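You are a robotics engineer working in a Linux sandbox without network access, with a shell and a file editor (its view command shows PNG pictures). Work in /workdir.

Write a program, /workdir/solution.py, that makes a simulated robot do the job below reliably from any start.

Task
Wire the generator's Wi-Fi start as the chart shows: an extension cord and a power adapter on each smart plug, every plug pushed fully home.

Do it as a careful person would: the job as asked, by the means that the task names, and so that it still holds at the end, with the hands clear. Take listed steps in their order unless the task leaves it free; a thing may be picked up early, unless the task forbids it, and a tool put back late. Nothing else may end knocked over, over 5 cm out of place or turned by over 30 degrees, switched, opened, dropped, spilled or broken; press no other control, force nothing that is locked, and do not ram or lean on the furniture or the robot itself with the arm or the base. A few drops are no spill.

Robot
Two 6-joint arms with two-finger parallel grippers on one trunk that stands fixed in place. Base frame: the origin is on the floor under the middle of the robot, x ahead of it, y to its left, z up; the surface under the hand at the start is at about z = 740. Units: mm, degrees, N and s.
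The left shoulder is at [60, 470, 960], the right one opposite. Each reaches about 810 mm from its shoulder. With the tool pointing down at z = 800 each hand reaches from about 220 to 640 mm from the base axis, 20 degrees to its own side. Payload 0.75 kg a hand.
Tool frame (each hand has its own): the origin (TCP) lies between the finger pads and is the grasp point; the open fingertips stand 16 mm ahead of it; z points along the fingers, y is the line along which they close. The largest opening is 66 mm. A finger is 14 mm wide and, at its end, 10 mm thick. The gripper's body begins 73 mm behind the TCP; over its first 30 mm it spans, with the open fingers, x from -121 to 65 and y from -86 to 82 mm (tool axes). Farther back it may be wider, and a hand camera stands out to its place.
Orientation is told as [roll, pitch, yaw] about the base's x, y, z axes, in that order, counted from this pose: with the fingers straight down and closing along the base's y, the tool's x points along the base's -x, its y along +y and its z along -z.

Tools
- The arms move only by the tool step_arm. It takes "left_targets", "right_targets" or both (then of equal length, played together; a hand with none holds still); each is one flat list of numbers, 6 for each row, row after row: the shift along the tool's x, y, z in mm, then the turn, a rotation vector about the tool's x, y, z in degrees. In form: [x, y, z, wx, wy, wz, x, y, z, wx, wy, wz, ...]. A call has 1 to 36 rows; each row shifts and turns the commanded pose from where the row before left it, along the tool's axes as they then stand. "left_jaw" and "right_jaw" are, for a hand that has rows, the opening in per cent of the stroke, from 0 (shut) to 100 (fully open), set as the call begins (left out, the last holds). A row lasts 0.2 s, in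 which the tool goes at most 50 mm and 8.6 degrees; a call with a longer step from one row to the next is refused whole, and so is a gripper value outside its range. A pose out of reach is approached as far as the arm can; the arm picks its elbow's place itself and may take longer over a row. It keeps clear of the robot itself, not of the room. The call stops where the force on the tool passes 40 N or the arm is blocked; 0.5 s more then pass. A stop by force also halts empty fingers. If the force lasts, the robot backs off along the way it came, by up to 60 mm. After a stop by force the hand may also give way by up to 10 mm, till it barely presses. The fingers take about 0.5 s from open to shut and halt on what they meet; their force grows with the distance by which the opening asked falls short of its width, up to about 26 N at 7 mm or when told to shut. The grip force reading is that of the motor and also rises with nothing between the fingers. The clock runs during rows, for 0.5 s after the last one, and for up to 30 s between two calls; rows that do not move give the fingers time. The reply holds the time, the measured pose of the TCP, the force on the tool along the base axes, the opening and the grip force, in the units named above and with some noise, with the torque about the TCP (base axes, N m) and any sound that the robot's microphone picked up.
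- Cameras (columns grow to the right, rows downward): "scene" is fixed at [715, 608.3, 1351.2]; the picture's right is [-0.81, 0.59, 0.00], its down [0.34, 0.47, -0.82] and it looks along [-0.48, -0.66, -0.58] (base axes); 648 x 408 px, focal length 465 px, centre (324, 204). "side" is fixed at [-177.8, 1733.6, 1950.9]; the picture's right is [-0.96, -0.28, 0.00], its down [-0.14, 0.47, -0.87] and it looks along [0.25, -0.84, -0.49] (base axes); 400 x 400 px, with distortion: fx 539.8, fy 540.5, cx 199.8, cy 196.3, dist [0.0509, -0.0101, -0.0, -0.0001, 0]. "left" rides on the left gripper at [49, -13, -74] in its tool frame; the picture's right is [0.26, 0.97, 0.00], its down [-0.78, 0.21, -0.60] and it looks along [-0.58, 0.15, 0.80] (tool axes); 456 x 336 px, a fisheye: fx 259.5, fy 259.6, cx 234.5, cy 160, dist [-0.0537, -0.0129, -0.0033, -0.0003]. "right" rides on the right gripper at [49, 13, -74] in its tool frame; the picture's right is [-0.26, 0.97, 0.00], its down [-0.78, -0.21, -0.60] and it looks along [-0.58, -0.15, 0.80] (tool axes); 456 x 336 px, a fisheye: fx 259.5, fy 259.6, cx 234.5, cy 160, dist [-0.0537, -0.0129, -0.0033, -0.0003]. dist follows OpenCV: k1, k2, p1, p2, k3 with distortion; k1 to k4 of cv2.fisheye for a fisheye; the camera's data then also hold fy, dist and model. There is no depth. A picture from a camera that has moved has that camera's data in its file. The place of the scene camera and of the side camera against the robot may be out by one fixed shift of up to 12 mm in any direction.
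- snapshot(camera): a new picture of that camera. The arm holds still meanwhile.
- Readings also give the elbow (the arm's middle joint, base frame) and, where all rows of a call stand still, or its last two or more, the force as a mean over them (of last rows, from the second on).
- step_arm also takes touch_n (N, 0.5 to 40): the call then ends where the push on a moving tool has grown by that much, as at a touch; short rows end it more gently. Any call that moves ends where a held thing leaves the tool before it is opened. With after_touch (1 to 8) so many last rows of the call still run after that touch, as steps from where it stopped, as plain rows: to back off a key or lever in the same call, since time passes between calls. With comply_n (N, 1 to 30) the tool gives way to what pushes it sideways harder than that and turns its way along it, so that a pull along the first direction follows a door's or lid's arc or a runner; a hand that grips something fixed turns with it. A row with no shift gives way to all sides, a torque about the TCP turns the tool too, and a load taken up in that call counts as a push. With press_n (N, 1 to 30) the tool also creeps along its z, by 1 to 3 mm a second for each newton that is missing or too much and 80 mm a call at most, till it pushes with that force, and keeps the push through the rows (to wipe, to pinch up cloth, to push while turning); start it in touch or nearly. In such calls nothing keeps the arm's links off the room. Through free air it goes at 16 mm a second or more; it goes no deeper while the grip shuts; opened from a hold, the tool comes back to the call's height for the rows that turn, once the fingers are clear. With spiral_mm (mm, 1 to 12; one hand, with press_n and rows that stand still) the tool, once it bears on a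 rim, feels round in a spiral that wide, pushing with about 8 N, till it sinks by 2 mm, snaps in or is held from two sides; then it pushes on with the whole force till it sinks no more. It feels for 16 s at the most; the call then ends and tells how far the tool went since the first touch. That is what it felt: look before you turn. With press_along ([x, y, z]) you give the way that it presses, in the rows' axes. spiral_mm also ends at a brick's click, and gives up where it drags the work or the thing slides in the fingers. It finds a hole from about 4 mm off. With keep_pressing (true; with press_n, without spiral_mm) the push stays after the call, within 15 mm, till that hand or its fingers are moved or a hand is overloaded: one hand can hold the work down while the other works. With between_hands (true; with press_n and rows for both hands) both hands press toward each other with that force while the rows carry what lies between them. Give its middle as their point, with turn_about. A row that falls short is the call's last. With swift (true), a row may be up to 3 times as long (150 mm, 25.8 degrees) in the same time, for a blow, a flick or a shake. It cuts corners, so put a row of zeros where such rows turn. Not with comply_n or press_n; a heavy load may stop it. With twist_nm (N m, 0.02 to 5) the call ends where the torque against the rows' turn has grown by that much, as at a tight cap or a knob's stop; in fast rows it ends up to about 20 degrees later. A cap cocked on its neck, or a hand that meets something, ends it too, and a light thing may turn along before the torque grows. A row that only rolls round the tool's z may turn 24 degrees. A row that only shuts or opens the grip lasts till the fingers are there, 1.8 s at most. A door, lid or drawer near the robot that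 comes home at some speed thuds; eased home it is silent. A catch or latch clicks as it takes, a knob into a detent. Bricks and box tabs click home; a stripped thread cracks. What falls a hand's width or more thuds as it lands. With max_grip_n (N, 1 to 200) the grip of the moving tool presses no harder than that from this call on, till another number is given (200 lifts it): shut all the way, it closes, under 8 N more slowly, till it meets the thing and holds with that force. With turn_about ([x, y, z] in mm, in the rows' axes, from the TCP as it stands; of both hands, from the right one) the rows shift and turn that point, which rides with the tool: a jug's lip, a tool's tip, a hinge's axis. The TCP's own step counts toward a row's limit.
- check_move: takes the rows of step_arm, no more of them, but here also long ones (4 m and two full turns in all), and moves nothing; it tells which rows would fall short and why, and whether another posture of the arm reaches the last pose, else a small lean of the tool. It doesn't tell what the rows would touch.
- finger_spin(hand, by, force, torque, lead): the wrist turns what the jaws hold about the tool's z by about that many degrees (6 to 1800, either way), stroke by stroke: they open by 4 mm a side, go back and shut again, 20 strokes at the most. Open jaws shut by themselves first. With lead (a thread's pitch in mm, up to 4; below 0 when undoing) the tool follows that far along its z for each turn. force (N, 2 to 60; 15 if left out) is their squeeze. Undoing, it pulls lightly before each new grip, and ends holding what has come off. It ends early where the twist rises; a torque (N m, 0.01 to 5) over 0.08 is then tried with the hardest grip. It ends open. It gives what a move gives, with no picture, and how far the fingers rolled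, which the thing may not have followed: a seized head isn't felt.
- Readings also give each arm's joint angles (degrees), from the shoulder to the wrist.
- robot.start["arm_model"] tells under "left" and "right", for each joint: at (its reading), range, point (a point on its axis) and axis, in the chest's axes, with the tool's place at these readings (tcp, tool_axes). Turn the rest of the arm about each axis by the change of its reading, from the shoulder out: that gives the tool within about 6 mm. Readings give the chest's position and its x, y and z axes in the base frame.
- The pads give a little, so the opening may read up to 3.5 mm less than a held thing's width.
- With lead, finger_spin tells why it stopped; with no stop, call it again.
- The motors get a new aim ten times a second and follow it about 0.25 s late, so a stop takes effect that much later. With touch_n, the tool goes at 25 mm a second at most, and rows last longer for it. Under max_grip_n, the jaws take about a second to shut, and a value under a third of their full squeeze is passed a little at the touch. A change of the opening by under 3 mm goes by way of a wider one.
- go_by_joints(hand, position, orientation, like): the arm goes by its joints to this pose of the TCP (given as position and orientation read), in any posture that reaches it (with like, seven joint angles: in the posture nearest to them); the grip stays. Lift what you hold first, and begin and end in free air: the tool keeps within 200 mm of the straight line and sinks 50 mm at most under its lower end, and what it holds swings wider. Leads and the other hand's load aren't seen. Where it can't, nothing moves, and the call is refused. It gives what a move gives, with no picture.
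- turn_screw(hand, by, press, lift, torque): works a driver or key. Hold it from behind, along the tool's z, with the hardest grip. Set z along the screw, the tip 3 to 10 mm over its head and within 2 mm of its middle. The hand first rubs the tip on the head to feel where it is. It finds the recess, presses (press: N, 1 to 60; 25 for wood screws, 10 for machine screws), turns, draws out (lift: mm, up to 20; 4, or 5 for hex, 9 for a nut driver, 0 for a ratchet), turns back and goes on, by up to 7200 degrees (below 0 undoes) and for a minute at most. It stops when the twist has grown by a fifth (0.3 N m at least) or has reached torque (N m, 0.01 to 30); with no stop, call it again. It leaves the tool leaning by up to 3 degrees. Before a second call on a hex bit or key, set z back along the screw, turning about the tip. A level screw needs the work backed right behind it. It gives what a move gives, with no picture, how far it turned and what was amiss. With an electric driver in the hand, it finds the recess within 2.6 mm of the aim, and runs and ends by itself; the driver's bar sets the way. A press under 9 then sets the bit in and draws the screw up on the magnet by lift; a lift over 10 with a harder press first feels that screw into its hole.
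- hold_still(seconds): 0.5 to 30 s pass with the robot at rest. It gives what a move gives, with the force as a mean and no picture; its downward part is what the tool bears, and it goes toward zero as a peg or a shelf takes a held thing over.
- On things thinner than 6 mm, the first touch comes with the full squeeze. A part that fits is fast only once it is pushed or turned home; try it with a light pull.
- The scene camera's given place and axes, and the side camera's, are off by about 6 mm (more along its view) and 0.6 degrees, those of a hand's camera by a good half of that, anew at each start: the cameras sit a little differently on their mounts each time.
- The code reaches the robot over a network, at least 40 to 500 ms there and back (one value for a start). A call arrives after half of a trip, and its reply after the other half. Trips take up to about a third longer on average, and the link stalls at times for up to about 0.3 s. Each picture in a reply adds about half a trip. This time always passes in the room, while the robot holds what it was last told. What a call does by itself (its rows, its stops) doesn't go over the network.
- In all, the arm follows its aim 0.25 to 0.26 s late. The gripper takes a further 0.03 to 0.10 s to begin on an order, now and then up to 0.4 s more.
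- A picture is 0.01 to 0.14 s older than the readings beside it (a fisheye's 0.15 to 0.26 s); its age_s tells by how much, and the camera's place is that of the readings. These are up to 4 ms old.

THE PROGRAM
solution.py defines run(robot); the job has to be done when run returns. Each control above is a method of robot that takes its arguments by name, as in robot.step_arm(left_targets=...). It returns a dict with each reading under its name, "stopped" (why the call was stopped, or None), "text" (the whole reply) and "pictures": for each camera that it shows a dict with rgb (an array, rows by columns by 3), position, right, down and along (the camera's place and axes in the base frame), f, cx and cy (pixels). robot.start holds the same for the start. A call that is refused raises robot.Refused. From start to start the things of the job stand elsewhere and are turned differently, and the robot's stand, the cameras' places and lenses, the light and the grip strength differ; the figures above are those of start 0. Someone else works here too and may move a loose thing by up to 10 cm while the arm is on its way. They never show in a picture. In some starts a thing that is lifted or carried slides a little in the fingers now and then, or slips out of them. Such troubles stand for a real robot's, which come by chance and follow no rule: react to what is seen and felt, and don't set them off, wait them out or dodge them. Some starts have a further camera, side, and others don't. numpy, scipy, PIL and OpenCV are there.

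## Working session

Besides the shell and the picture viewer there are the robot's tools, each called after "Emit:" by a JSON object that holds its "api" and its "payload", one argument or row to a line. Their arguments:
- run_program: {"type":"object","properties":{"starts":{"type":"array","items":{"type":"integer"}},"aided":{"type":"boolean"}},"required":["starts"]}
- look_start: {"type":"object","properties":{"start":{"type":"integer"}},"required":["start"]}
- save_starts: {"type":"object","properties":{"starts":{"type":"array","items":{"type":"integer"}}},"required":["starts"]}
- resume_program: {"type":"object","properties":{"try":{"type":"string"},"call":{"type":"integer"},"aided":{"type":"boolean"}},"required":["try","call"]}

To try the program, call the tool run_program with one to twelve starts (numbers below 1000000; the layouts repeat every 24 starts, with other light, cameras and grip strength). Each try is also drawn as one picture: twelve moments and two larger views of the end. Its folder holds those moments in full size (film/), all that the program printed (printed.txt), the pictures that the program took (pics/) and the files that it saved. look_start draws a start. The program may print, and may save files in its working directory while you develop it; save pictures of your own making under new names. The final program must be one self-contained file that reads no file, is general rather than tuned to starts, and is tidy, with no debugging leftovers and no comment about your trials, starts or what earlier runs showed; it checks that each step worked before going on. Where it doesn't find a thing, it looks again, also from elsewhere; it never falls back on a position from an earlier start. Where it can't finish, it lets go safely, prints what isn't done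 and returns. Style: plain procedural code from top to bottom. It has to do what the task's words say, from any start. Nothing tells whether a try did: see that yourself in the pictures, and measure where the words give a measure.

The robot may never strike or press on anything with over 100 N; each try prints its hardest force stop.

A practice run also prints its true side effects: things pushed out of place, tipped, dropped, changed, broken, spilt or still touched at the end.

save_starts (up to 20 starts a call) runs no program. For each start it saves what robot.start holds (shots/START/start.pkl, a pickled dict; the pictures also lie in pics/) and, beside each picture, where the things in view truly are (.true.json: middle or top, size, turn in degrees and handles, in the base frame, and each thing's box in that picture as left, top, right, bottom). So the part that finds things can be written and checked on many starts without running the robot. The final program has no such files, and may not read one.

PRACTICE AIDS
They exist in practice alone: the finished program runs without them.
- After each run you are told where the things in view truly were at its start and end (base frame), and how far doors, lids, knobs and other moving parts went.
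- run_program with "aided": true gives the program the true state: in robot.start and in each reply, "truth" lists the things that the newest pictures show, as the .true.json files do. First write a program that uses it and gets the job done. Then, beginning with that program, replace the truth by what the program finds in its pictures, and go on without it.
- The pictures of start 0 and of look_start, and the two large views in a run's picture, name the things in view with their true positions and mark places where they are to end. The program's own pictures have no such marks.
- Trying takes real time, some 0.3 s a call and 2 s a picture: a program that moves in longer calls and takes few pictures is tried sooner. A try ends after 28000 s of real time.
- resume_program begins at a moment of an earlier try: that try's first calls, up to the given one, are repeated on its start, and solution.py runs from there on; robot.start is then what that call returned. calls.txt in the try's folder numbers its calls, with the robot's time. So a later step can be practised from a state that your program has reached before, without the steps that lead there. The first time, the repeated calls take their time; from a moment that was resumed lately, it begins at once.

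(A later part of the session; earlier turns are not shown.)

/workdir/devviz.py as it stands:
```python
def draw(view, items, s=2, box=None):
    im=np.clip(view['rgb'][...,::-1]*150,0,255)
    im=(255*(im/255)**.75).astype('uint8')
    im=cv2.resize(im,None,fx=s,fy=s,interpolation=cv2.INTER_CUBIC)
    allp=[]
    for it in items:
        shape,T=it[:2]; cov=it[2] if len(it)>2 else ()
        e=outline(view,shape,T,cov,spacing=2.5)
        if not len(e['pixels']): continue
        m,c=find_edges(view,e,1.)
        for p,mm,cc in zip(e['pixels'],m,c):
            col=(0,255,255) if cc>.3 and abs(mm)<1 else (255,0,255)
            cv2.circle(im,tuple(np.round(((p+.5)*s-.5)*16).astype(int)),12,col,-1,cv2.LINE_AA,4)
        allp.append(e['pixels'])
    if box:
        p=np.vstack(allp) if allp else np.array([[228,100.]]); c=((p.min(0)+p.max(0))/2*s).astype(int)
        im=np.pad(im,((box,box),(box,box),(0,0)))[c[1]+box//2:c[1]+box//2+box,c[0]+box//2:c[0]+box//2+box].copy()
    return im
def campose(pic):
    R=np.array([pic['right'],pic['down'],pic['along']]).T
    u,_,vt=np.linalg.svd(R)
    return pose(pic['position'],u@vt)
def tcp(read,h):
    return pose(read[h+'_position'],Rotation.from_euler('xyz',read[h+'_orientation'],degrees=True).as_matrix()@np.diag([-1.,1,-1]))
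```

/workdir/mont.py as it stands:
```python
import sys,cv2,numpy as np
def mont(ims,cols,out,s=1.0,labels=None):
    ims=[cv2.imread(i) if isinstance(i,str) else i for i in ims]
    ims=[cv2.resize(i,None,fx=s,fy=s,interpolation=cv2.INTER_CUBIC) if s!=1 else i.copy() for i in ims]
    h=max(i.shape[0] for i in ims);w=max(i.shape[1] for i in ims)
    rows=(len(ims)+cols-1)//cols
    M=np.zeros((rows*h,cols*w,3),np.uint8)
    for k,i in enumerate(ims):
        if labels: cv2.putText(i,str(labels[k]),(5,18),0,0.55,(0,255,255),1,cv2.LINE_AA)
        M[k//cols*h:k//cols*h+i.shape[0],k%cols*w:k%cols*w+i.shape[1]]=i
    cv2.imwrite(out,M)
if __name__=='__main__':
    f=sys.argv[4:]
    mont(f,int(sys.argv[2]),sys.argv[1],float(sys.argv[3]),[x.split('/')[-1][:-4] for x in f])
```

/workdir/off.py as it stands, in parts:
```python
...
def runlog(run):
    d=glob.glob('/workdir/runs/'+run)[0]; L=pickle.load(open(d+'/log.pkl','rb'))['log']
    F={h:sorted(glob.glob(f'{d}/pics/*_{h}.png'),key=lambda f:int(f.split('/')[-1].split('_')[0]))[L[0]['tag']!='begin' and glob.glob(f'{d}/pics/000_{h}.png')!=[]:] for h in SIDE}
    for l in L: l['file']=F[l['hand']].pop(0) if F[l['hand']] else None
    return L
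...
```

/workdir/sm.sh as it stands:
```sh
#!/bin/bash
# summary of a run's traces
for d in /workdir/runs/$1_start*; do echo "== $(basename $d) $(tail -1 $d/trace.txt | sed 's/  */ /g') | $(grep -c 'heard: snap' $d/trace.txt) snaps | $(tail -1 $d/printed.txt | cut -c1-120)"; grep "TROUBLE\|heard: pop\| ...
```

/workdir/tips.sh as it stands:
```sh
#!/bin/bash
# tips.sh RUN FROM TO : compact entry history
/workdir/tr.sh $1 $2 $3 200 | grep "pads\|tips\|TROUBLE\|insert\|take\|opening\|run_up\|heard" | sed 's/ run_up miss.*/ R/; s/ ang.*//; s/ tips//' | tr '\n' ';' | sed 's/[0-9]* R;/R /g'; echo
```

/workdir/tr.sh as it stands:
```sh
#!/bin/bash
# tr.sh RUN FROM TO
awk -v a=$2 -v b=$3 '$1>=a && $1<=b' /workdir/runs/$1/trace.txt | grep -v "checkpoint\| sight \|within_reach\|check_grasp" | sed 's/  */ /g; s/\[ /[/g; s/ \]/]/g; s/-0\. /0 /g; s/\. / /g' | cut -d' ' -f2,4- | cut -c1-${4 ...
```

```bash
cd /workdir && ./sm.sh 031 14
```

```text
== 031_start34  730 1710 end: real 2779 s, cpu 501 s, mem 247 | 7 snaps | Not plugged in: green plug.
523 the green plug is nowhere to be seen
564 the green plug is nowhere to be seen
605 the green plug is nowhere to be seen
646 the green plug is nowhere to be seen
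687 the green plug is nowhere to be seen
728 the green plug is nowhere to be seen
== 031_start38 1073 2401 end: real 3112 s, cpu 755 s, mem 248 | 6 snaps | Not plugged in: START adapter, green plug.
272 the START adapter does not enter the green smart plug
308 the hand does not settle over the START adapter
335 the hand does not settle over the START adapter
501 the STOP adapter is not seen at the red smart plug
733 something is in the way at the green plug
777 TEXT ['heard: thud']
781 stopped in row 3 (left hand): the force on the tool passed its limit at 40 N
825 the green plug is nowhere to be seen
866 the green smart plug is nowhere to be seen
907 the green smart plug is nowhere to be seen
948 the green smart plug is nowhere to be seen
989 the green plug is nowhere to be seen
2287 green plug is nowhere to be seen
2398 green plug is nowhere to be seen
== 031_start39  662 1487 end: real 2064 s, cpu 341 s, mem 246 | 8 snaps | Everything is plugged in.
347 something is in the way at the orange socket
359 something is in the way at the orange socket
382 the orange socket is out of reach
413 something is in the way at the orange plug
425 something is in the way at the orange plug
437 something is in the way at the orange plug
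587 the orange plug is not where it was
== 031_start40  722 1733 end: real 2356 s, cpu 367 s, mem 248 | 8 snaps | Everything is plugged in.
488 something is in the way at the orange socket
== 031_start41  654 1503 end: real 1885 s, cpu 308 s, mem 247 | 8 snaps | Everything is plugged in.
132 the STOP barrel is out of reach
214 the STOP barrel is out of reach
== 031_start45  518 1165 end: real 1695 s, cpu 309 s, mem 250 | 7 snaps | Not plugged in: green plug.
464 the green plug is not where it was
474 the green plug is not where it was
484 the green plug is not where it was
492 the green plug is not where it was
502 the green plug is not where it was
513 the green plug is not where it was
== 031_start55  456 1078 end: real 1537 s, cpu 250 s, mem 247 | 8 snaps | Everything is plugged in.
== 031_start59  936 2121 end: real 2608 s, cpu 432 s, mem 251 | 6 snaps | Not plugged in: orange socket, green plug.
354 stopped in row 9 (right hand): the arm was blocked; the commanded pose is no
361 TEXT ['heard: thud']
397 something is in the way at the orange socket
450 something is in the way at the orange socket
659 the green plug does not enter the outlet
687 the hand does not settle over the green plug
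711 the hand does not settle over the green plug
755 the hand does not settle over the orange socket
805 the hand does not settle over the orange socket
853 the hand does not settle over the orange socket
883 the hand does not settle over the green plug
907 the hand does not settle over the green plug
931 the hand does not settle over the green plug
```

```bash
cd /workdir && ./tr.sh 031_start38 75 345 150 | grep -v "run_up\|fit m\|pair\| tips\| l p\| r p" | head -70; ./tips.sh 031_start38 100 275 | cut -c1-3500
```

```text
75 find left green smart plug
75 glance left green smart plug [516.5 53.5 755.5] 0 200
77 park left
78 pick right START adapter
78 find right START adapter
78 glance right START adapter [349.6 -272.3 755.] 0 200
80 take right START adapter G((-18, 0) f0 s0 t35) True
87 before shutting: miss (base) [-0.6 0.6 -0.1] F [-3.1 -1.5 1.9]
89 opening 55.3
90 pads [-16.7 0.2 -1.1] lean 35
90 stand_by [513 55 760.]/-91
91 pick left green smart plug 180
91 find left green smart plug
91 glance left green smart plug [516.6 52 755.5] 0 200
93 take left green smart plug G((-18.5, 5.1) f180 s0 t35) True
98 before shutting: miss (base) [-0.1 -0.9 2.3] F [-4.9 2.2 1.3]
100 opening 61.4
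101 pads [-20.7 4.9 -1.8] lean -35
101 meeting green smart plug [-37 0 0.]/0
101 meet [512 19 795.]/-90 [517 -63 795.]/90
104 insert right green smart plug [-37 0 0.]/0
105 pads [-16.9 0.1 -1.] lean 35
106 pads [-20.8 4.9 -1.8] lean -35
109 enter right green smart plug [-37 0 0.]/0 [-15 -6 -5.]/-180
272 TROUBLE the START adapter does not enter the green smart plug
272 recover
274 lay_down right
274 put_down right [518 -17 755.]/90
276 let_go right
278 park right
280 lay_down left
280 put_down left [517 56 756.]/90
282 let_go left
284 park left
285 join green smart plug 180 START adapter [-37 0 0.]/0
285 park right
285 find left green smart plug
285 glance left green smart plug [515.9 37.4 758.2] 0 200
287 park left
288 pick right START adapter
288 find right START adapter
288 glance right START adapter [520.6 -39.9 755.] 0 200
290 take right START adapter G((-18, 0) f0 s0 t32) True
308 TROUBLE the hand does not settle over the START adapter
308 recover
309 let_go right
311 park right
312 park left
312 join green smart plug 180 START adapter [-37 0 0.]/0
312 park right
312 find left green smart plug
312 glance left green smart plug [515.8 37.7 755.5] 0 200
314 park left
315 pick right START adapter
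315 find right START adapter
315 glance right START adapter [520.5 -39.8 755.] 0 200
317 take right START adapter G((-18, 0) f0 s0 t32) True
335 TROUBLE the hand does not settle over the START adapter
335 recover
336 let_go right
338 park right
339 park left
339 join green socket 0 green smart plug [0 0 0.]/180
339 park right
339 find left green socket
339 glance left green socket [336.2 175.6 750.5] 0 200
341 park left
342 pick right green smart plug
342 find right green smart plug
342 glance right green smart plug [515.6 37.9 755.5] 0 200
100 opening 61.4;101 pads [-20.7 4.9 -1.8] lean -35;104 insert right green smart plug [-37 0 0.]/0;105 pads [-16.9 0.1 -1.] lean 35;106 pads [-20.8 4.9 -1.8] lean -35;109 [-11.7 -2.3 -7.6];R 112 [-8.4 0.2 -12.4];R 115 [-5.3 1.6 -7.4];R 118 [-2.8 0.4 -4.];R 121 [-2.7 0.4 -2.6];R 124 [-1.8 -0.9 1.3];R 127 [-2.6 0.3 -3.2];R 130 [-1.4 0.3 -0.5];133 [-0.2 0.9 7.6];R 137 [-0.2 -3.8 4.7];R 140 [-0.5 -3.5 2.9];R 143 [-1.1 -1.2 -1.3];R 146 [-0.4 -0.8 -1.4];R 149 [-2.8 -0.5 -6.1];R 152 [-2.6 0.1 -5.3];R 155 [-2.9 0.5 -7.6];R 158 [-1.2 -0.5 -4.6];R 161 [-1.4 -1.1 -3.5];164 [0 0.7 1.5];R 168 [-1.7 -1 -3.5];171 [0.1 -0.4 0.8];R 175 [-2.1 -0.5 -5.6];R 178 [-2.5 1.6 -9.1];R 181 [-0.6 -0.2 -1.1];R 184 [-1.6 -0.7 -3.9];187 [-0.2 -1.8 3.];R 191 [-0.9 -1.1 -2.8];R 194 [-0.2 -2 -1.];R 197 [-0.1 -1.1 -0.6];R 200 [-0.4 -0.3 -1.8];R 203 [-1.7 -0.9 -3.7];206 [0 -1 0.9];R 210 [0 -0.8 -3.1];R 213 [-1.5 0.4 -4.7];R 216 [-1.3 0.7 -5.8];R 219 [-1.5 1.7 -7.6];R 222 [-3.2 1.9 -9.];R 225 [-1.4 -0.7 -2.7];R 228 [-2.5 1.9 -6.9];R 231 [-1.2 -1 -2.1];R 234 [-1 -0.4 -3.3];237 [0 0.2 2.6];R 241 [-0.2 -4 3.6];R 244 [-0.1 -2 -0.3];R 247 [-1.1 -1.2 -4.4];R 250 [-1.1 -1.3 -3.];253 [-0.1 -1.2 2.];R 257 [-0.1 -2.5 -1.8];R 260 [-1 -1.2 -5.8];R 263 [-0.6 -2 -3.8];R 266 [-1 -0.9 -5.4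];R 269 [-0.2 -1.8 -3.5];R 272 [-0.1 -1.8 -1.6];272 TROUBLE the START adapter does not enter the green smart plug;
```

View /workdir/runs/031_start38/film.png

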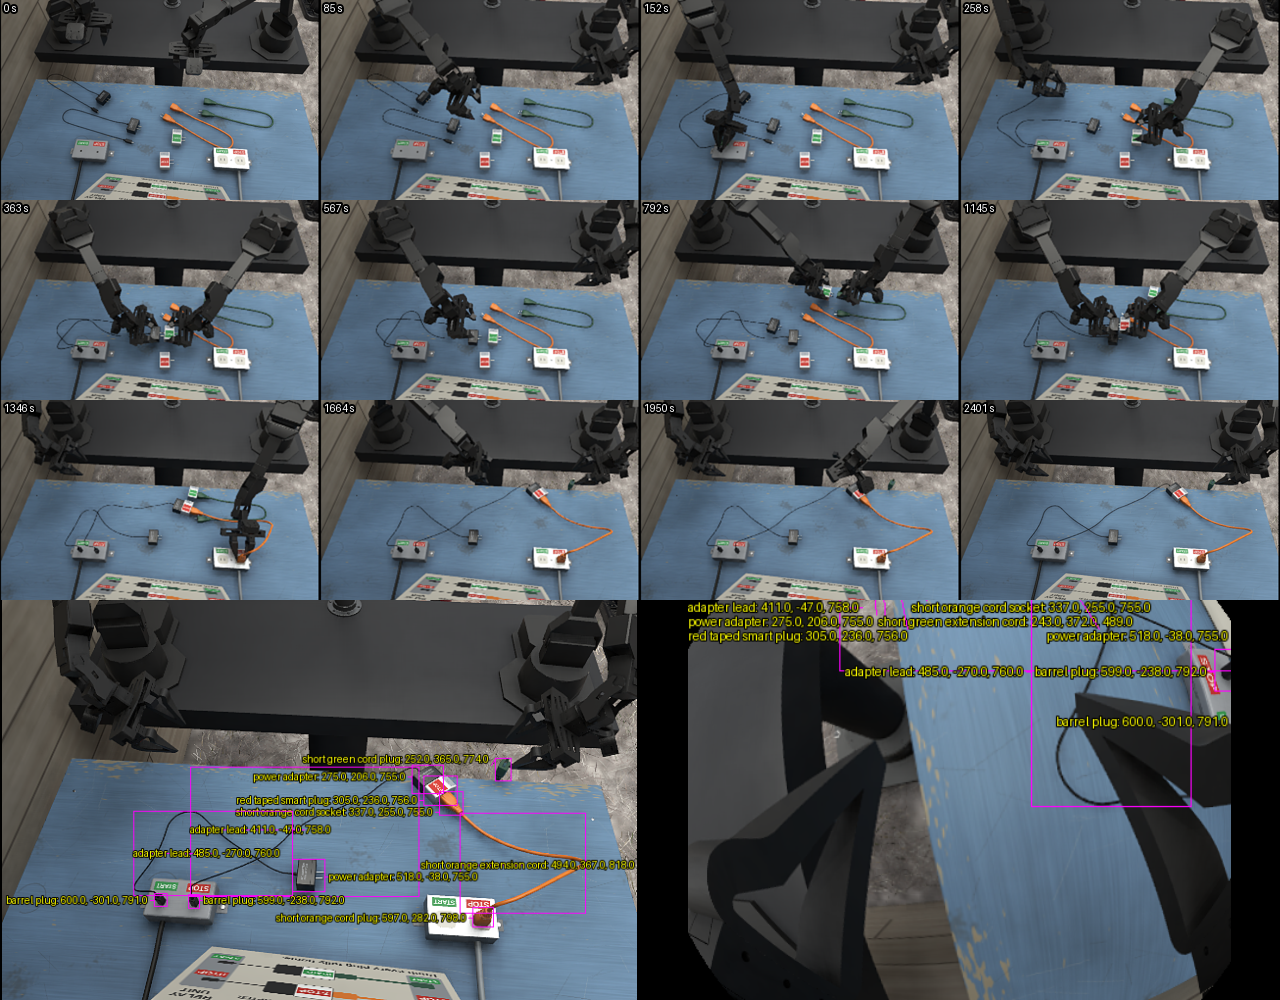

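```bash
cd /workdir && ./tr.sh 031_start38 104 172 170 | head -70; ./tr.sh 031_start38 290 308 150
```

```text
104 insert right green smart plug [-37 0 0.]/0
105 fit m0.95 sh0.74 d [0.1 0 0 0 -0.2 -0.]
105 fit m0.95 sh0.74 d [0.1 0 0 0 -0.1 -0.]
105 pads [-16.9 0.1 -1.] lean 35
106 fit m0.94 sh0.85 d [0 0 0 0 -0.1 0.]
106 fit m0.94 sh0.85 d [0 0 0 0 -0.1 0.]
106 pads [-20.8 4.9 -1.8] lean -35
109 pair [0.96, 0.45, 0.94, 0.72] dX [-0.9 -1 -0.3 -0.2 -0.7 -0.7] slip [0 0 0 0.1 0 0.] [0 0 -0.1 0 0.2 -0.]
109 pair [0.96, 0.45, 0.94, 0.72] dX [-0.9 -1 -0.3 -0.2 -0.7 -0.7] slip [0 0 0 0.1 0.1 0.] [0 0 -0.1 0 0.2 -0.]
109 pair [0.96, 0.45, 0.94, 0.72] dX [-0.9 -1 -0.3 -0.2 -0.7 -0.7] slip [0 0 0 0.1 0.1 0.] [0 0 -0.1 0 0.2 -0.]
109 tips [-11.7 -2.3 -7.6] ang [0.6 1.9 0.3]
109 enter right green smart plug [-37 0 0.]/0 [-15 -6 -5.]/-180
110 run_up miss [-10.5 -0.7 6.8 0.3 -1.5 0.7]
112 pair [0.95, 0.44, 0.94, 0.68] dX [-0.1 0.3 -0.1 0 -0.1 -0.] slip [0 0 0 0 0 0.] [0 0 0.1 -0.1 -0.1 -0.]
112 tips [-8.4 0.2 -12.4] ang [0.7 1.6 -0.4]
113 run_up miss [-6.8 -1.3 3.4 0.6 -0.3 0.4]
115 pair [0.96, 0.45, 0.94, 0.65] dX [-0.2 -0.3 0.7 -0.2 -0.3 -0.1] slip [0 0 0 -0.1 0.1 0.] [0 0 0 0 0 0.]
115 tips [-5.3 1.6 -7.4] ang [0.9 0.6 0.1]
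116 run_up miss [-2.8 -0.4 2.4 0.1 -0.3 0.]
118 pair [0.97, 0.45, 0.94, 0.67] dX [0.1 0.1 0.2 0 0 0.1] slip [0 0 0 0 0.3 0.] [0 0 0 -0.1 0 0.]
118 tips [-2.8 0.4 -4.] ang [0.1 0.3 -0.1]
119 run_up miss [-2.1 -0.4 1.4 0 -0.3 0.2]
121 pair [0.97, 0.47, 0.94, 0.68] dX [0 -0.1 0.1 0 -0.3 -0.1] slip [0 0 0 0 0.1 0.] [0 0 0 0 0 -0.]
121 tips [-2.7 0.4 -2.6] ang [0.2 0.6 -0.1]
122 run_up miss [1.1 1 -1.4 0.1 -0.2 -0.2]
124 pair [0.97, 0.52, 0.94, 0.7] dX [0.1 0 0.4 0.1 -0.2 -0.1] slip [0 0 0 0 0 0.] [0 0 0 0 0 0.]
124 tips [-1.8 -0.9 1.3] ang [-0.1 0.4 0.3]
125 run_up miss [-2.4 -0.3 1.7 0 -0.3 0.2]
127 pair [0.97, 0.46, 0.94, 0.68] dX [-0.2 -0.1 0.2 0 -0.1 0.1] slip [-0.1 0 -0.1 0.1 0.4 0.] [0 0 0 0 0 0.]
127 tips [-2.6 0.3 -3.2] ang [0.1 0.4 -0.3]
128 run_up miss [0.3 -0.3 0.6 0.1 -0.1 0.1]
130 pair [0.97, 0.51, 0.94, 0.72] dX [0.2 -0.1 0.1 0.1 -0.1 -0.1] slip [0 0 0 -0.1 -0.2 0.] [0 0 0 -0.1 0 0.]
130 tips [-1.4 0.3 -0.5] ang [0 0.2 0.1]
133 pair [0.9, 0.58, 0.94, 0.77] dX [0.2 0.3 -0.1 -0.2 0 0.1] slip [0 0.1 0 0 0.2 0.] [0 0 0 0 0.1 -0.]
133 tips [-0.2 0.9 7.6] ang [-0.1 0 -0.3]
135 run_up miss [5.4 2.6 -6 -0.6 0.5 -0.4]
137 pair [0.91, 0.54, 0.94, 0.78] dX [-0.3 -0.2 0 0.1 0 -0.1] slip [0 0 0 0 0.1 0.] [0 0 0 0 -0.1 0.]
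137 tips [-0.2 -3.8 4.7] ang [-0.8 -0.6 0.1]
138 run_up miss [4.8 2.9 -4.5 -0.2 0.3 -0.2]
140 pair [0.94, 0.5, 0.94, 0.75] dX [0.1 -0.1 -0.1 0.2 0 -0.] slip [0.1 0 0.1 0 -0.3 0.] [0 0 0 0 0.1 -0.]
140 tips [-0.5 -3.5 2.9] ang [-0.5 -0.4 0.]
141 run_up miss [1.4 0.4 -2 -0.1 0 0.]
143 pair [0.97, 0.49, 0.95, 0.7] dX [-0.4 0.1 0.2 0 -0.2 0.1] slip [0 0 0 0.1 -0.1 -0.] [0 0 0 0 0.1 -0.]
143 tips [-1.1 -1.2 -1.3] ang [0 0.1 -0.1]
144 run_up miss [2.3 0.2 -1.2 0 0.1 -0.]
146 pair [0.97, 0.49, 0.94, 0.68] dX [-0.1 -0.2 -0.1 -0.1 -0.2 -0.] slip [0 0 0 0 0.1 0.] [0 0 0 0 0 0.]
146 tips [-0.4 -0.8 -1.4] ang [0 0.1 0.1]
147 run_up miss [-2.3 -0.3 1.3 0 0.1 0.]
149 pair [0.97, 0.45, 0.94, 0.67] dX [0.1 0.2 0.2 0 0 0.] slip [-0.1 0 0 0 0.4 -0.] [0 0 0 0 0 0.]
149 tips [-2.8 -0.5 -6.1] ang [0 -0.1 -0.1]
150 run_up miss [-2 -0.6 0.6 0.3 -0.3 -0.3]
152 pair [0.97, 0.46, 0.94, 0.69] dX [-0.3 0.2 0 0 -0.1 0.] slip [0 0 0 0 0 0.] [0 0 0 -0.1 0.1 0.]
152 tips [-2.6 0.1 -5.3] ang [0.1 0.4 0.4]
153 run_up miss [-3.2 -1.2 2.6 0.2 0.1 0.3]
155 pair [0.97, 0.48, 0.93, 0.65] dX [0.1 -0.1 0.1 0 0 -0.2] slip [0 0 0 0 0.1 -0.] [0 0 0 0 0 -0.]
155 tips [-2.9 0.5 -7.6] ang [0.3 0 0.]
156 run_up miss [-0.1 0.4 1 0.2 -0.1 -0.2]
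158 pair [0.97, 0.43, 0.93, 0.64] dX [0 -0.3 0 0.1 0.1 0.] slip [0 0 0 0.1 0 0.] [0 0 0 0 0 -0.]
158 tips [-1.2 -0.5 -4.6] ang [-0.1 0 0.2]
159 run_up miss [0 0.4 0 0.3 0.1 0.2]
161 pair [0.97, 0.46, 0.93, 0.71] dX [0 0 0.4 0 -0.1 0.1] slip [0 0 0 0 0 0.] [0 0 0 0 0 -0.]
161 tips [-1.4 -1.1 -3.5] ang [0.4 0 -0.]
164 pair [0.95, 0.52, 0.94, 0.75] dX [0.2 0.3 0.1 -0.1 -0.1 0.] slip [0 0 0 0 0 -0.] [0 0 0 0 -0.1 -0.]
164 tips [0 0.7 1.5] ang [0 0.3 -0.2]
166 run_up miss [0 0.2 0.2 0 0 0.]
168 pair [0.97, 0.47, 0.93, 0.69] dX [0.1 0.1 -0.2 0 0.1 -0.1] slip [0 0 0 0 0.1 0.] [0 0 0 -0.1 0 0.]
168 tips [-1.7 -1 -3.5] ang [0 -0.1 0.1]
171 pair [0.94, 0.52, 0.94, 0.71] dX [0.1 -0.3 0 0 -0.2 0.] slip [0 0 0 0 0 0.] [0 0 0 0.1 0 0.]
171 tips [0.1 -0.4 0.8] ang [-0.3 0.2 -0.3]
290 take right START adapter G((-18, 0) f0 s0 t32) True
292 fit m0.99 sh1.00 d [-0.2 0.3 1.9 0.7 -0.1 0.1]
293 run_up miss [8.3 2.1 -5.5 -0.2 0.8 -0.7]
294 fit m0.99 sh1.00 d [0.1 0.1 1.3 0.3 -0.4 -0.1]
295 run_up miss [5.8 4 -3.9 -0.8 0.6 -0.4]
296 fit m0.99 sh1.00 d [-0.3 -0.1 1.4 0 0.4 0.1]
297 run_up miss [3.7 3.4 -2.6 -0.4 0.4 -0.4]
298 fit m0.99 sh1.00 d [0.1 -0.3 1.4 0 -0.2 -0.1]
299 run_up miss [3.2 3.1 -1.8 -0.5 0.3 -0.1]
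300 fit m0.98 sh1.00 d [0 -0.2 1.4 -0.1 -0.2 -0.1]
301 run_up miss [1.9 2.5 -0.1 -0.5 0.2 -0.1]
302 fit m0.98 sh1.00 d [-0.1 0 1.2 0.1 -0.1 0.1]
303 run_up miss [1.7 1.9 0.3 -0.5 0.1 -0.2]
304 fit m0.98 sh1.00 d [0.1 -0.1 1.3 0.1 0.1 -0.]
305 run_up miss [2.8 2 -1 -0.4 0 -0.2]
306 fit m0.98 sh1.00 d [0.1 0 1.5 0 -0.2 -0.]
307 run_up miss [3 2.1 -1.3 -0.4 0.2 -0.4]
308 fit m0.98 sh1.00 d [-0.1 -0.1 1.5 -0.1 0.2 0.]
308 TROUBLE the hand does not settle over the START adapter
308 recover
```

```bash
cd /workdir && cat > s32.py <<'E'
exec(open('off.py').read())
np.set_printoptions(precision=2,suppress=True,linewidth=200,floatmode='fixed',sign=' ')
run=sys.argv[1]; hand=sys.argv[2]; a,b=int(sys.argv[3]),int(sys.argv[4])
for l in runlog(run):
    if a<=l['call']<=b and l['hand']==hand:
        A=l['arms'][hand]; q=l['joints']
        print(l['call'],q[:3],'aim-q',(A['aim']-q),'lead',A['lead'][0][:3],A['lead'][1][:3],'F',np.array(l['reply'][hand+'_force']).round())
E
python3 s32.py 031_start38 right 105 200;  python3 s32.py 031_start38 right 290 308
```

```text
105 [ 32.33  53.86 -26.88] aim-q [-0.05 -0.28  1.12  0.57 -1.04 -0.73] lead [-0.30 -1.48 -0.12] [-0.11  0.73  0.56] F [-3.00 -2.00  1.00]
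108 [ 34.03  56.74 -31.98] aim-q [ 0.04 -0.39  1.02  0.42 -0.74 -0.58] lead [-0.30 -1.48 -0.12] [-0.11  0.73  0.56] F [-6.00 -4.00  0.00]
111 [ 34.48  56.80 -30.82] aim-q [-0.07 -0.22 -0.04  0.28  0.16 -0.35] lead [-0.28 -1.91 -0.05] [-0.07 -0.12  0.60] F [-5.00 -4.00 -0.00]
114 [ 34.41  56.41 -30.48] aim-q [ 0.19 -0.57 -0.44 -0.45  0.04  0.26] lead [-0.21 -2.04 -0.27] [ 0.08 -0.37  0.49] F [-4.00 -2.00 -1.00]
117 [ 34.63  56.04 -30.35] aim-q [ 0.07 -0.68 -0.26 -0.12  0.17  0.06] lead [-0.21 -2.10 -0.27] [ 0.07 -0.50  0.49] F [-4.00 -4.00 -1.00]
120 [ 34.63  55.92 -30.41] aim-q [ 0.05 -0.65 -0.33  0.06  0.18 -0.28] lead [-0.21 -2.12 -0.29] [ 0.07 -0.55  0.48] F [-4.00 -3.00 -0.00]
123 [ 34.52  55.82 -30.88] aim-q [ 0.09 -0.67  0.42  0.43 -0.49 -0.50] lead [-0.21 -2.14 -0.07] [ 0.07 -0.58  0.59] F [-4.00 -3.00  0.00]
126 [ 34.51  55.83 -29.94] aim-q [ 0.05 -0.73 -0.22  0.27  0.16 -0.43] lead [-0.21 -2.16 -0.12] [ 0.07 -0.63  0.57] F [-4.00 -3.00 -0.00]
129 [ 34.51  55.82 -30.34] aim-q [ 0.00 -0.74  0.09  0.24 -0.11 -0.51] lead [-0.22 -2.18 -0.06] [ 0.05 -0.66  0.60] F [-4.00 -3.00 -0.00]
132 [ 34.74  56.01 -32.21] aim-q [ 0.92 -0.61  0.87  1.19 -0.80 -0.98] lead [-0.22 -2.18 -0.06] [ 0.05 -0.66  0.60] F [-5.00 -8.00 -1.00]
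136 [ 34.39  55.97 -31.25] aim-q [ 0.14  0.10 -0.15  0.00  0.13 -0.05] lead [-0.20 -2.07 -0.08] [ 0.08 -0.43  0.58] F [-5.00 -5.00  0.00]
139 [ 34.38  56.35 -31.83] aim-q [ 0.17 -0.24  0.76  0.39 -0.53 -0.70] lead [-0.19 -2.04  0.17] [ 0.10 -0.38  0.71] F [-6.00 -4.00  1.00]
142 [ 34.46  56.35 -31.21] aim-q [ 0.13 -0.11  0.14  0.30 -0.24 -0.56] lead [-0.19 -2.00  0.16] [ 0.11 -0.30  0.71] F [-6.00 -2.00  0.00]
145 [ 34.47  56.35 -31.12] aim-q [ 0.04 -0.19  0.40  0.34 -0.34 -0.70] lead [-0.20 -1.98  0.23] [ 0.09 -0.27  0.74] F [-5.00 -3.00  0.00]
148 [ 34.26  56.37 -30.08] aim-q [ 0.19 -0.32 -0.21 -0.19  0.10  0.07] lead [-0.18 -1.99  0.10] [ 0.12 -0.28  0.68] F [-4.00 -3.00 -1.00]
151 [ 34.31  56.37 -30.49] aim-q [ 0.18 -0.43  0.15  0.33 -0.43 -0.05] lead [-0.17 -2.01  0.12] [ 0.14 -0.33  0.68] F [-4.00 -3.00  0.00]
154 [ 34.27  56.35 -29.73] aim-q [ 0.19 -0.52 -0.36 -0.34  0.12  0.22] lead [-0.17 -2.04 -0.03] [ 0.15 -0.39  0.61] F [-4.00 -2.00  0.00]
157 [ 34.36  56.39 -30.57] aim-q [ 0.15 -0.75  0.57  0.23 -0.48 -0.15] lead [-0.17 -2.10  0.15] [ 0.15 -0.49  0.70] F [-4.00 -3.00 -1.00]
160 [ 34.22  56.35 -30.69] aim-q [ 0.25 -0.75  0.64  0.03 -0.73 -0.28] lead [-0.15 -2.14  0.30] [ 0.18 -0.57  0.77] F [-2.00 -1.00  0.00]
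163 [ 34.68  56.41 -31.88] aim-q [ 0.95 -0.47  0.74  1.25 -0.87 -0.83] lead [-0.15 -2.14  0.30] [ 0.18 -0.57  0.77] F [-5.00 -9.00 -0.00]
167 [ 34.31  56.38 -30.60] aim-q [ 0.18 -0.65  0.44  0.14 -0.45 -0.26] lead [-0.15 -2.15  0.34] [ 0.18 -0.59  0.80] F [-3.00 -3.00  0.00]
170 [ 34.62  56.45 -31.63] aim-q [ 1.05 -0.35  0.32  1.08 -0.52 -0.62] lead [-0.15 -2.15  0.34] [ 0.18 -0.59  0.80] F [-4.00 -8.00 -0.00]
174 [ 34.37  56.40 -30.26] aim-q [ 0.11 -0.59  0.09  0.31 -0.17 -0.27] lead [-0.16 -2.15  0.27] [ 0.16 -0.59  0.76] F [-4.00 -2.00 -0.00]
177 [ 34.46  56.40 -29.75] aim-q [ 0.03 -0.68 -0.51  0.06  0.17  0.01] lead [-0.18 -2.16  0.03] [ 0.12 -0.62  0.64] F [-2.00 -2.00 -2.00]
180 [ 34.42  56.04 -30.45] aim-q [ 0.01 -0.45  0.15  0.25 -0.42 -0.24] lead [-0.20 -2.13  0.07] [ 0.09 -0.57  0.66] F [-5.00 -2.00 -1.00]
183 [ 34.31  56.04 -29.84] aim-q [ 0.09 -0.50 -0.11  0.09 -0.11 -0.21] lead [-0.20 -2.12  0.01] [ 0.09 -0.55  0.63] F [-3.00 -2.00 -1.00]
186 [ 34.55  56.09 -31.40] aim-q [ 1.01 -0.20  0.33  1.33 -0.67 -1.11] lead [-0.20 -2.12  0.01] [ 0.09 -0.55  0.63] F [-4.00 -8.00 -0.00]
190 [ 34.47  56.19 -30.39] aim-q [ 0.07 -0.58  0.18  0.26 -0.23 -0.54] lead [-0.20 -2.13  0.06] [ 0.08 -0.56  0.66] F [-5.00 -3.00 -0.00]
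193 [ 34.40  56.25 -30.86] aim-q [ 0.06 -0.64  0.76  0.55 -0.47 -0.62] lead [-0.20 -2.14  0.27] [ 0.08 -0.58  0.76] F [-4.00 -3.00  0.00]
196 [ 34.46  56.19 -30.90] aim-q [ 0.00 -0.61  0.91  0.65 -0.69 -0.96] lead [-0.22 -2.15  0.46] [ 0.05 -0.59  0.86] F [-5.00 -4.00 -0.00]
199 [ 34.41  56.01 -30.16] aim-q [-0.01 -0.52  0.67  0.43 -0.61 -0.46] lead [-0.23 -2.13  0.53] [ 0.03 -0.57  0.89] F [-5.00 -2.00  0.00]
290 [ 35.54  55.74 -51.01] aim-q [-0.11 -1.40  3.36  0.23 -1.57 -0.75] lead [-0.27 -2.72  1.15] [-0.06 -1.00  1.80] F [-7.00 -5.00 -0.00]
292 [ 35.28  53.94 -34.55] aim-q [-0.28 -3.50  2.89  0.82 -1.50 -1.12] lead [-0.27 -2.72  1.15] [-0.06 -1.00  1.80] F [ 7.00  4.00 -2.00]
294 [ 35.10  55.99 -34.51] aim-q [-0.35 -0.75  2.88  0.70 -1.38 -0.88] lead [-0.34 -2.61  1.15] [-0.09 -0.77  1.85] F [ 2.00  0.00  2.00]
296 [ 34.90  56.18 -34.25] aim-q [-0.36 -0.64  2.69  0.81 -1.17 -1.00] lead [-0.35 -2.57  1.15] [-0.10 -0.70  1.85] F [ 1.00  1.00  2.00]
298 [ 34.89  56.58 -34.82] aim-q [-0.28 -0.84  2.84  0.82 -1.46 -0.89] lead [-0.33 -2.60  1.15] [-0.09 -0.76  1.85] F [-0.00 -1.00  2.00]
300 [ 34.86  56.53 -34.45] aim-q [-0.30 -0.87  2.61  0.85 -1.31 -1.17] lead [-0.32 -2.62  1.15] [-0.08 -0.79  1.85] F [ 2.00  1.00  1.00]
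302 [ 34.87  56.52 -33.96] aim-q [-0.34 -1.02  2.45  0.89 -1.11 -1.17] lead [-0.32 -2.65  1.15] [-0.08 -0.86  1.85] F [-3.00 -2.00  0.00]
304 [ 34.88  56.54 -33.89] aim-q [-0.41 -1.05  2.31  0.98 -0.96 -1.15] lead [-0.35 -2.68  1.15] [-0.10 -0.92  1.85] F [-0.00  0.00  1.00]
306 [ 34.94  56.56 -34.36] aim-q [-0.47 -1.03  2.55  1.29 -1.18 -1.46] lead [-0.38 -2.70  1.15] [-0.12 -0.95  1.85] F [ 0.00  0.00  1.00]
308 [ 34.85  56.50 -34.22] aim-q [-0.45 -1.05  2.55  1.25 -1.22 -1.29] lead [-0.40 -2.71  1.15] [-0.12 -0.98  1.85] F [ 0.00  1.00  0.00]
```

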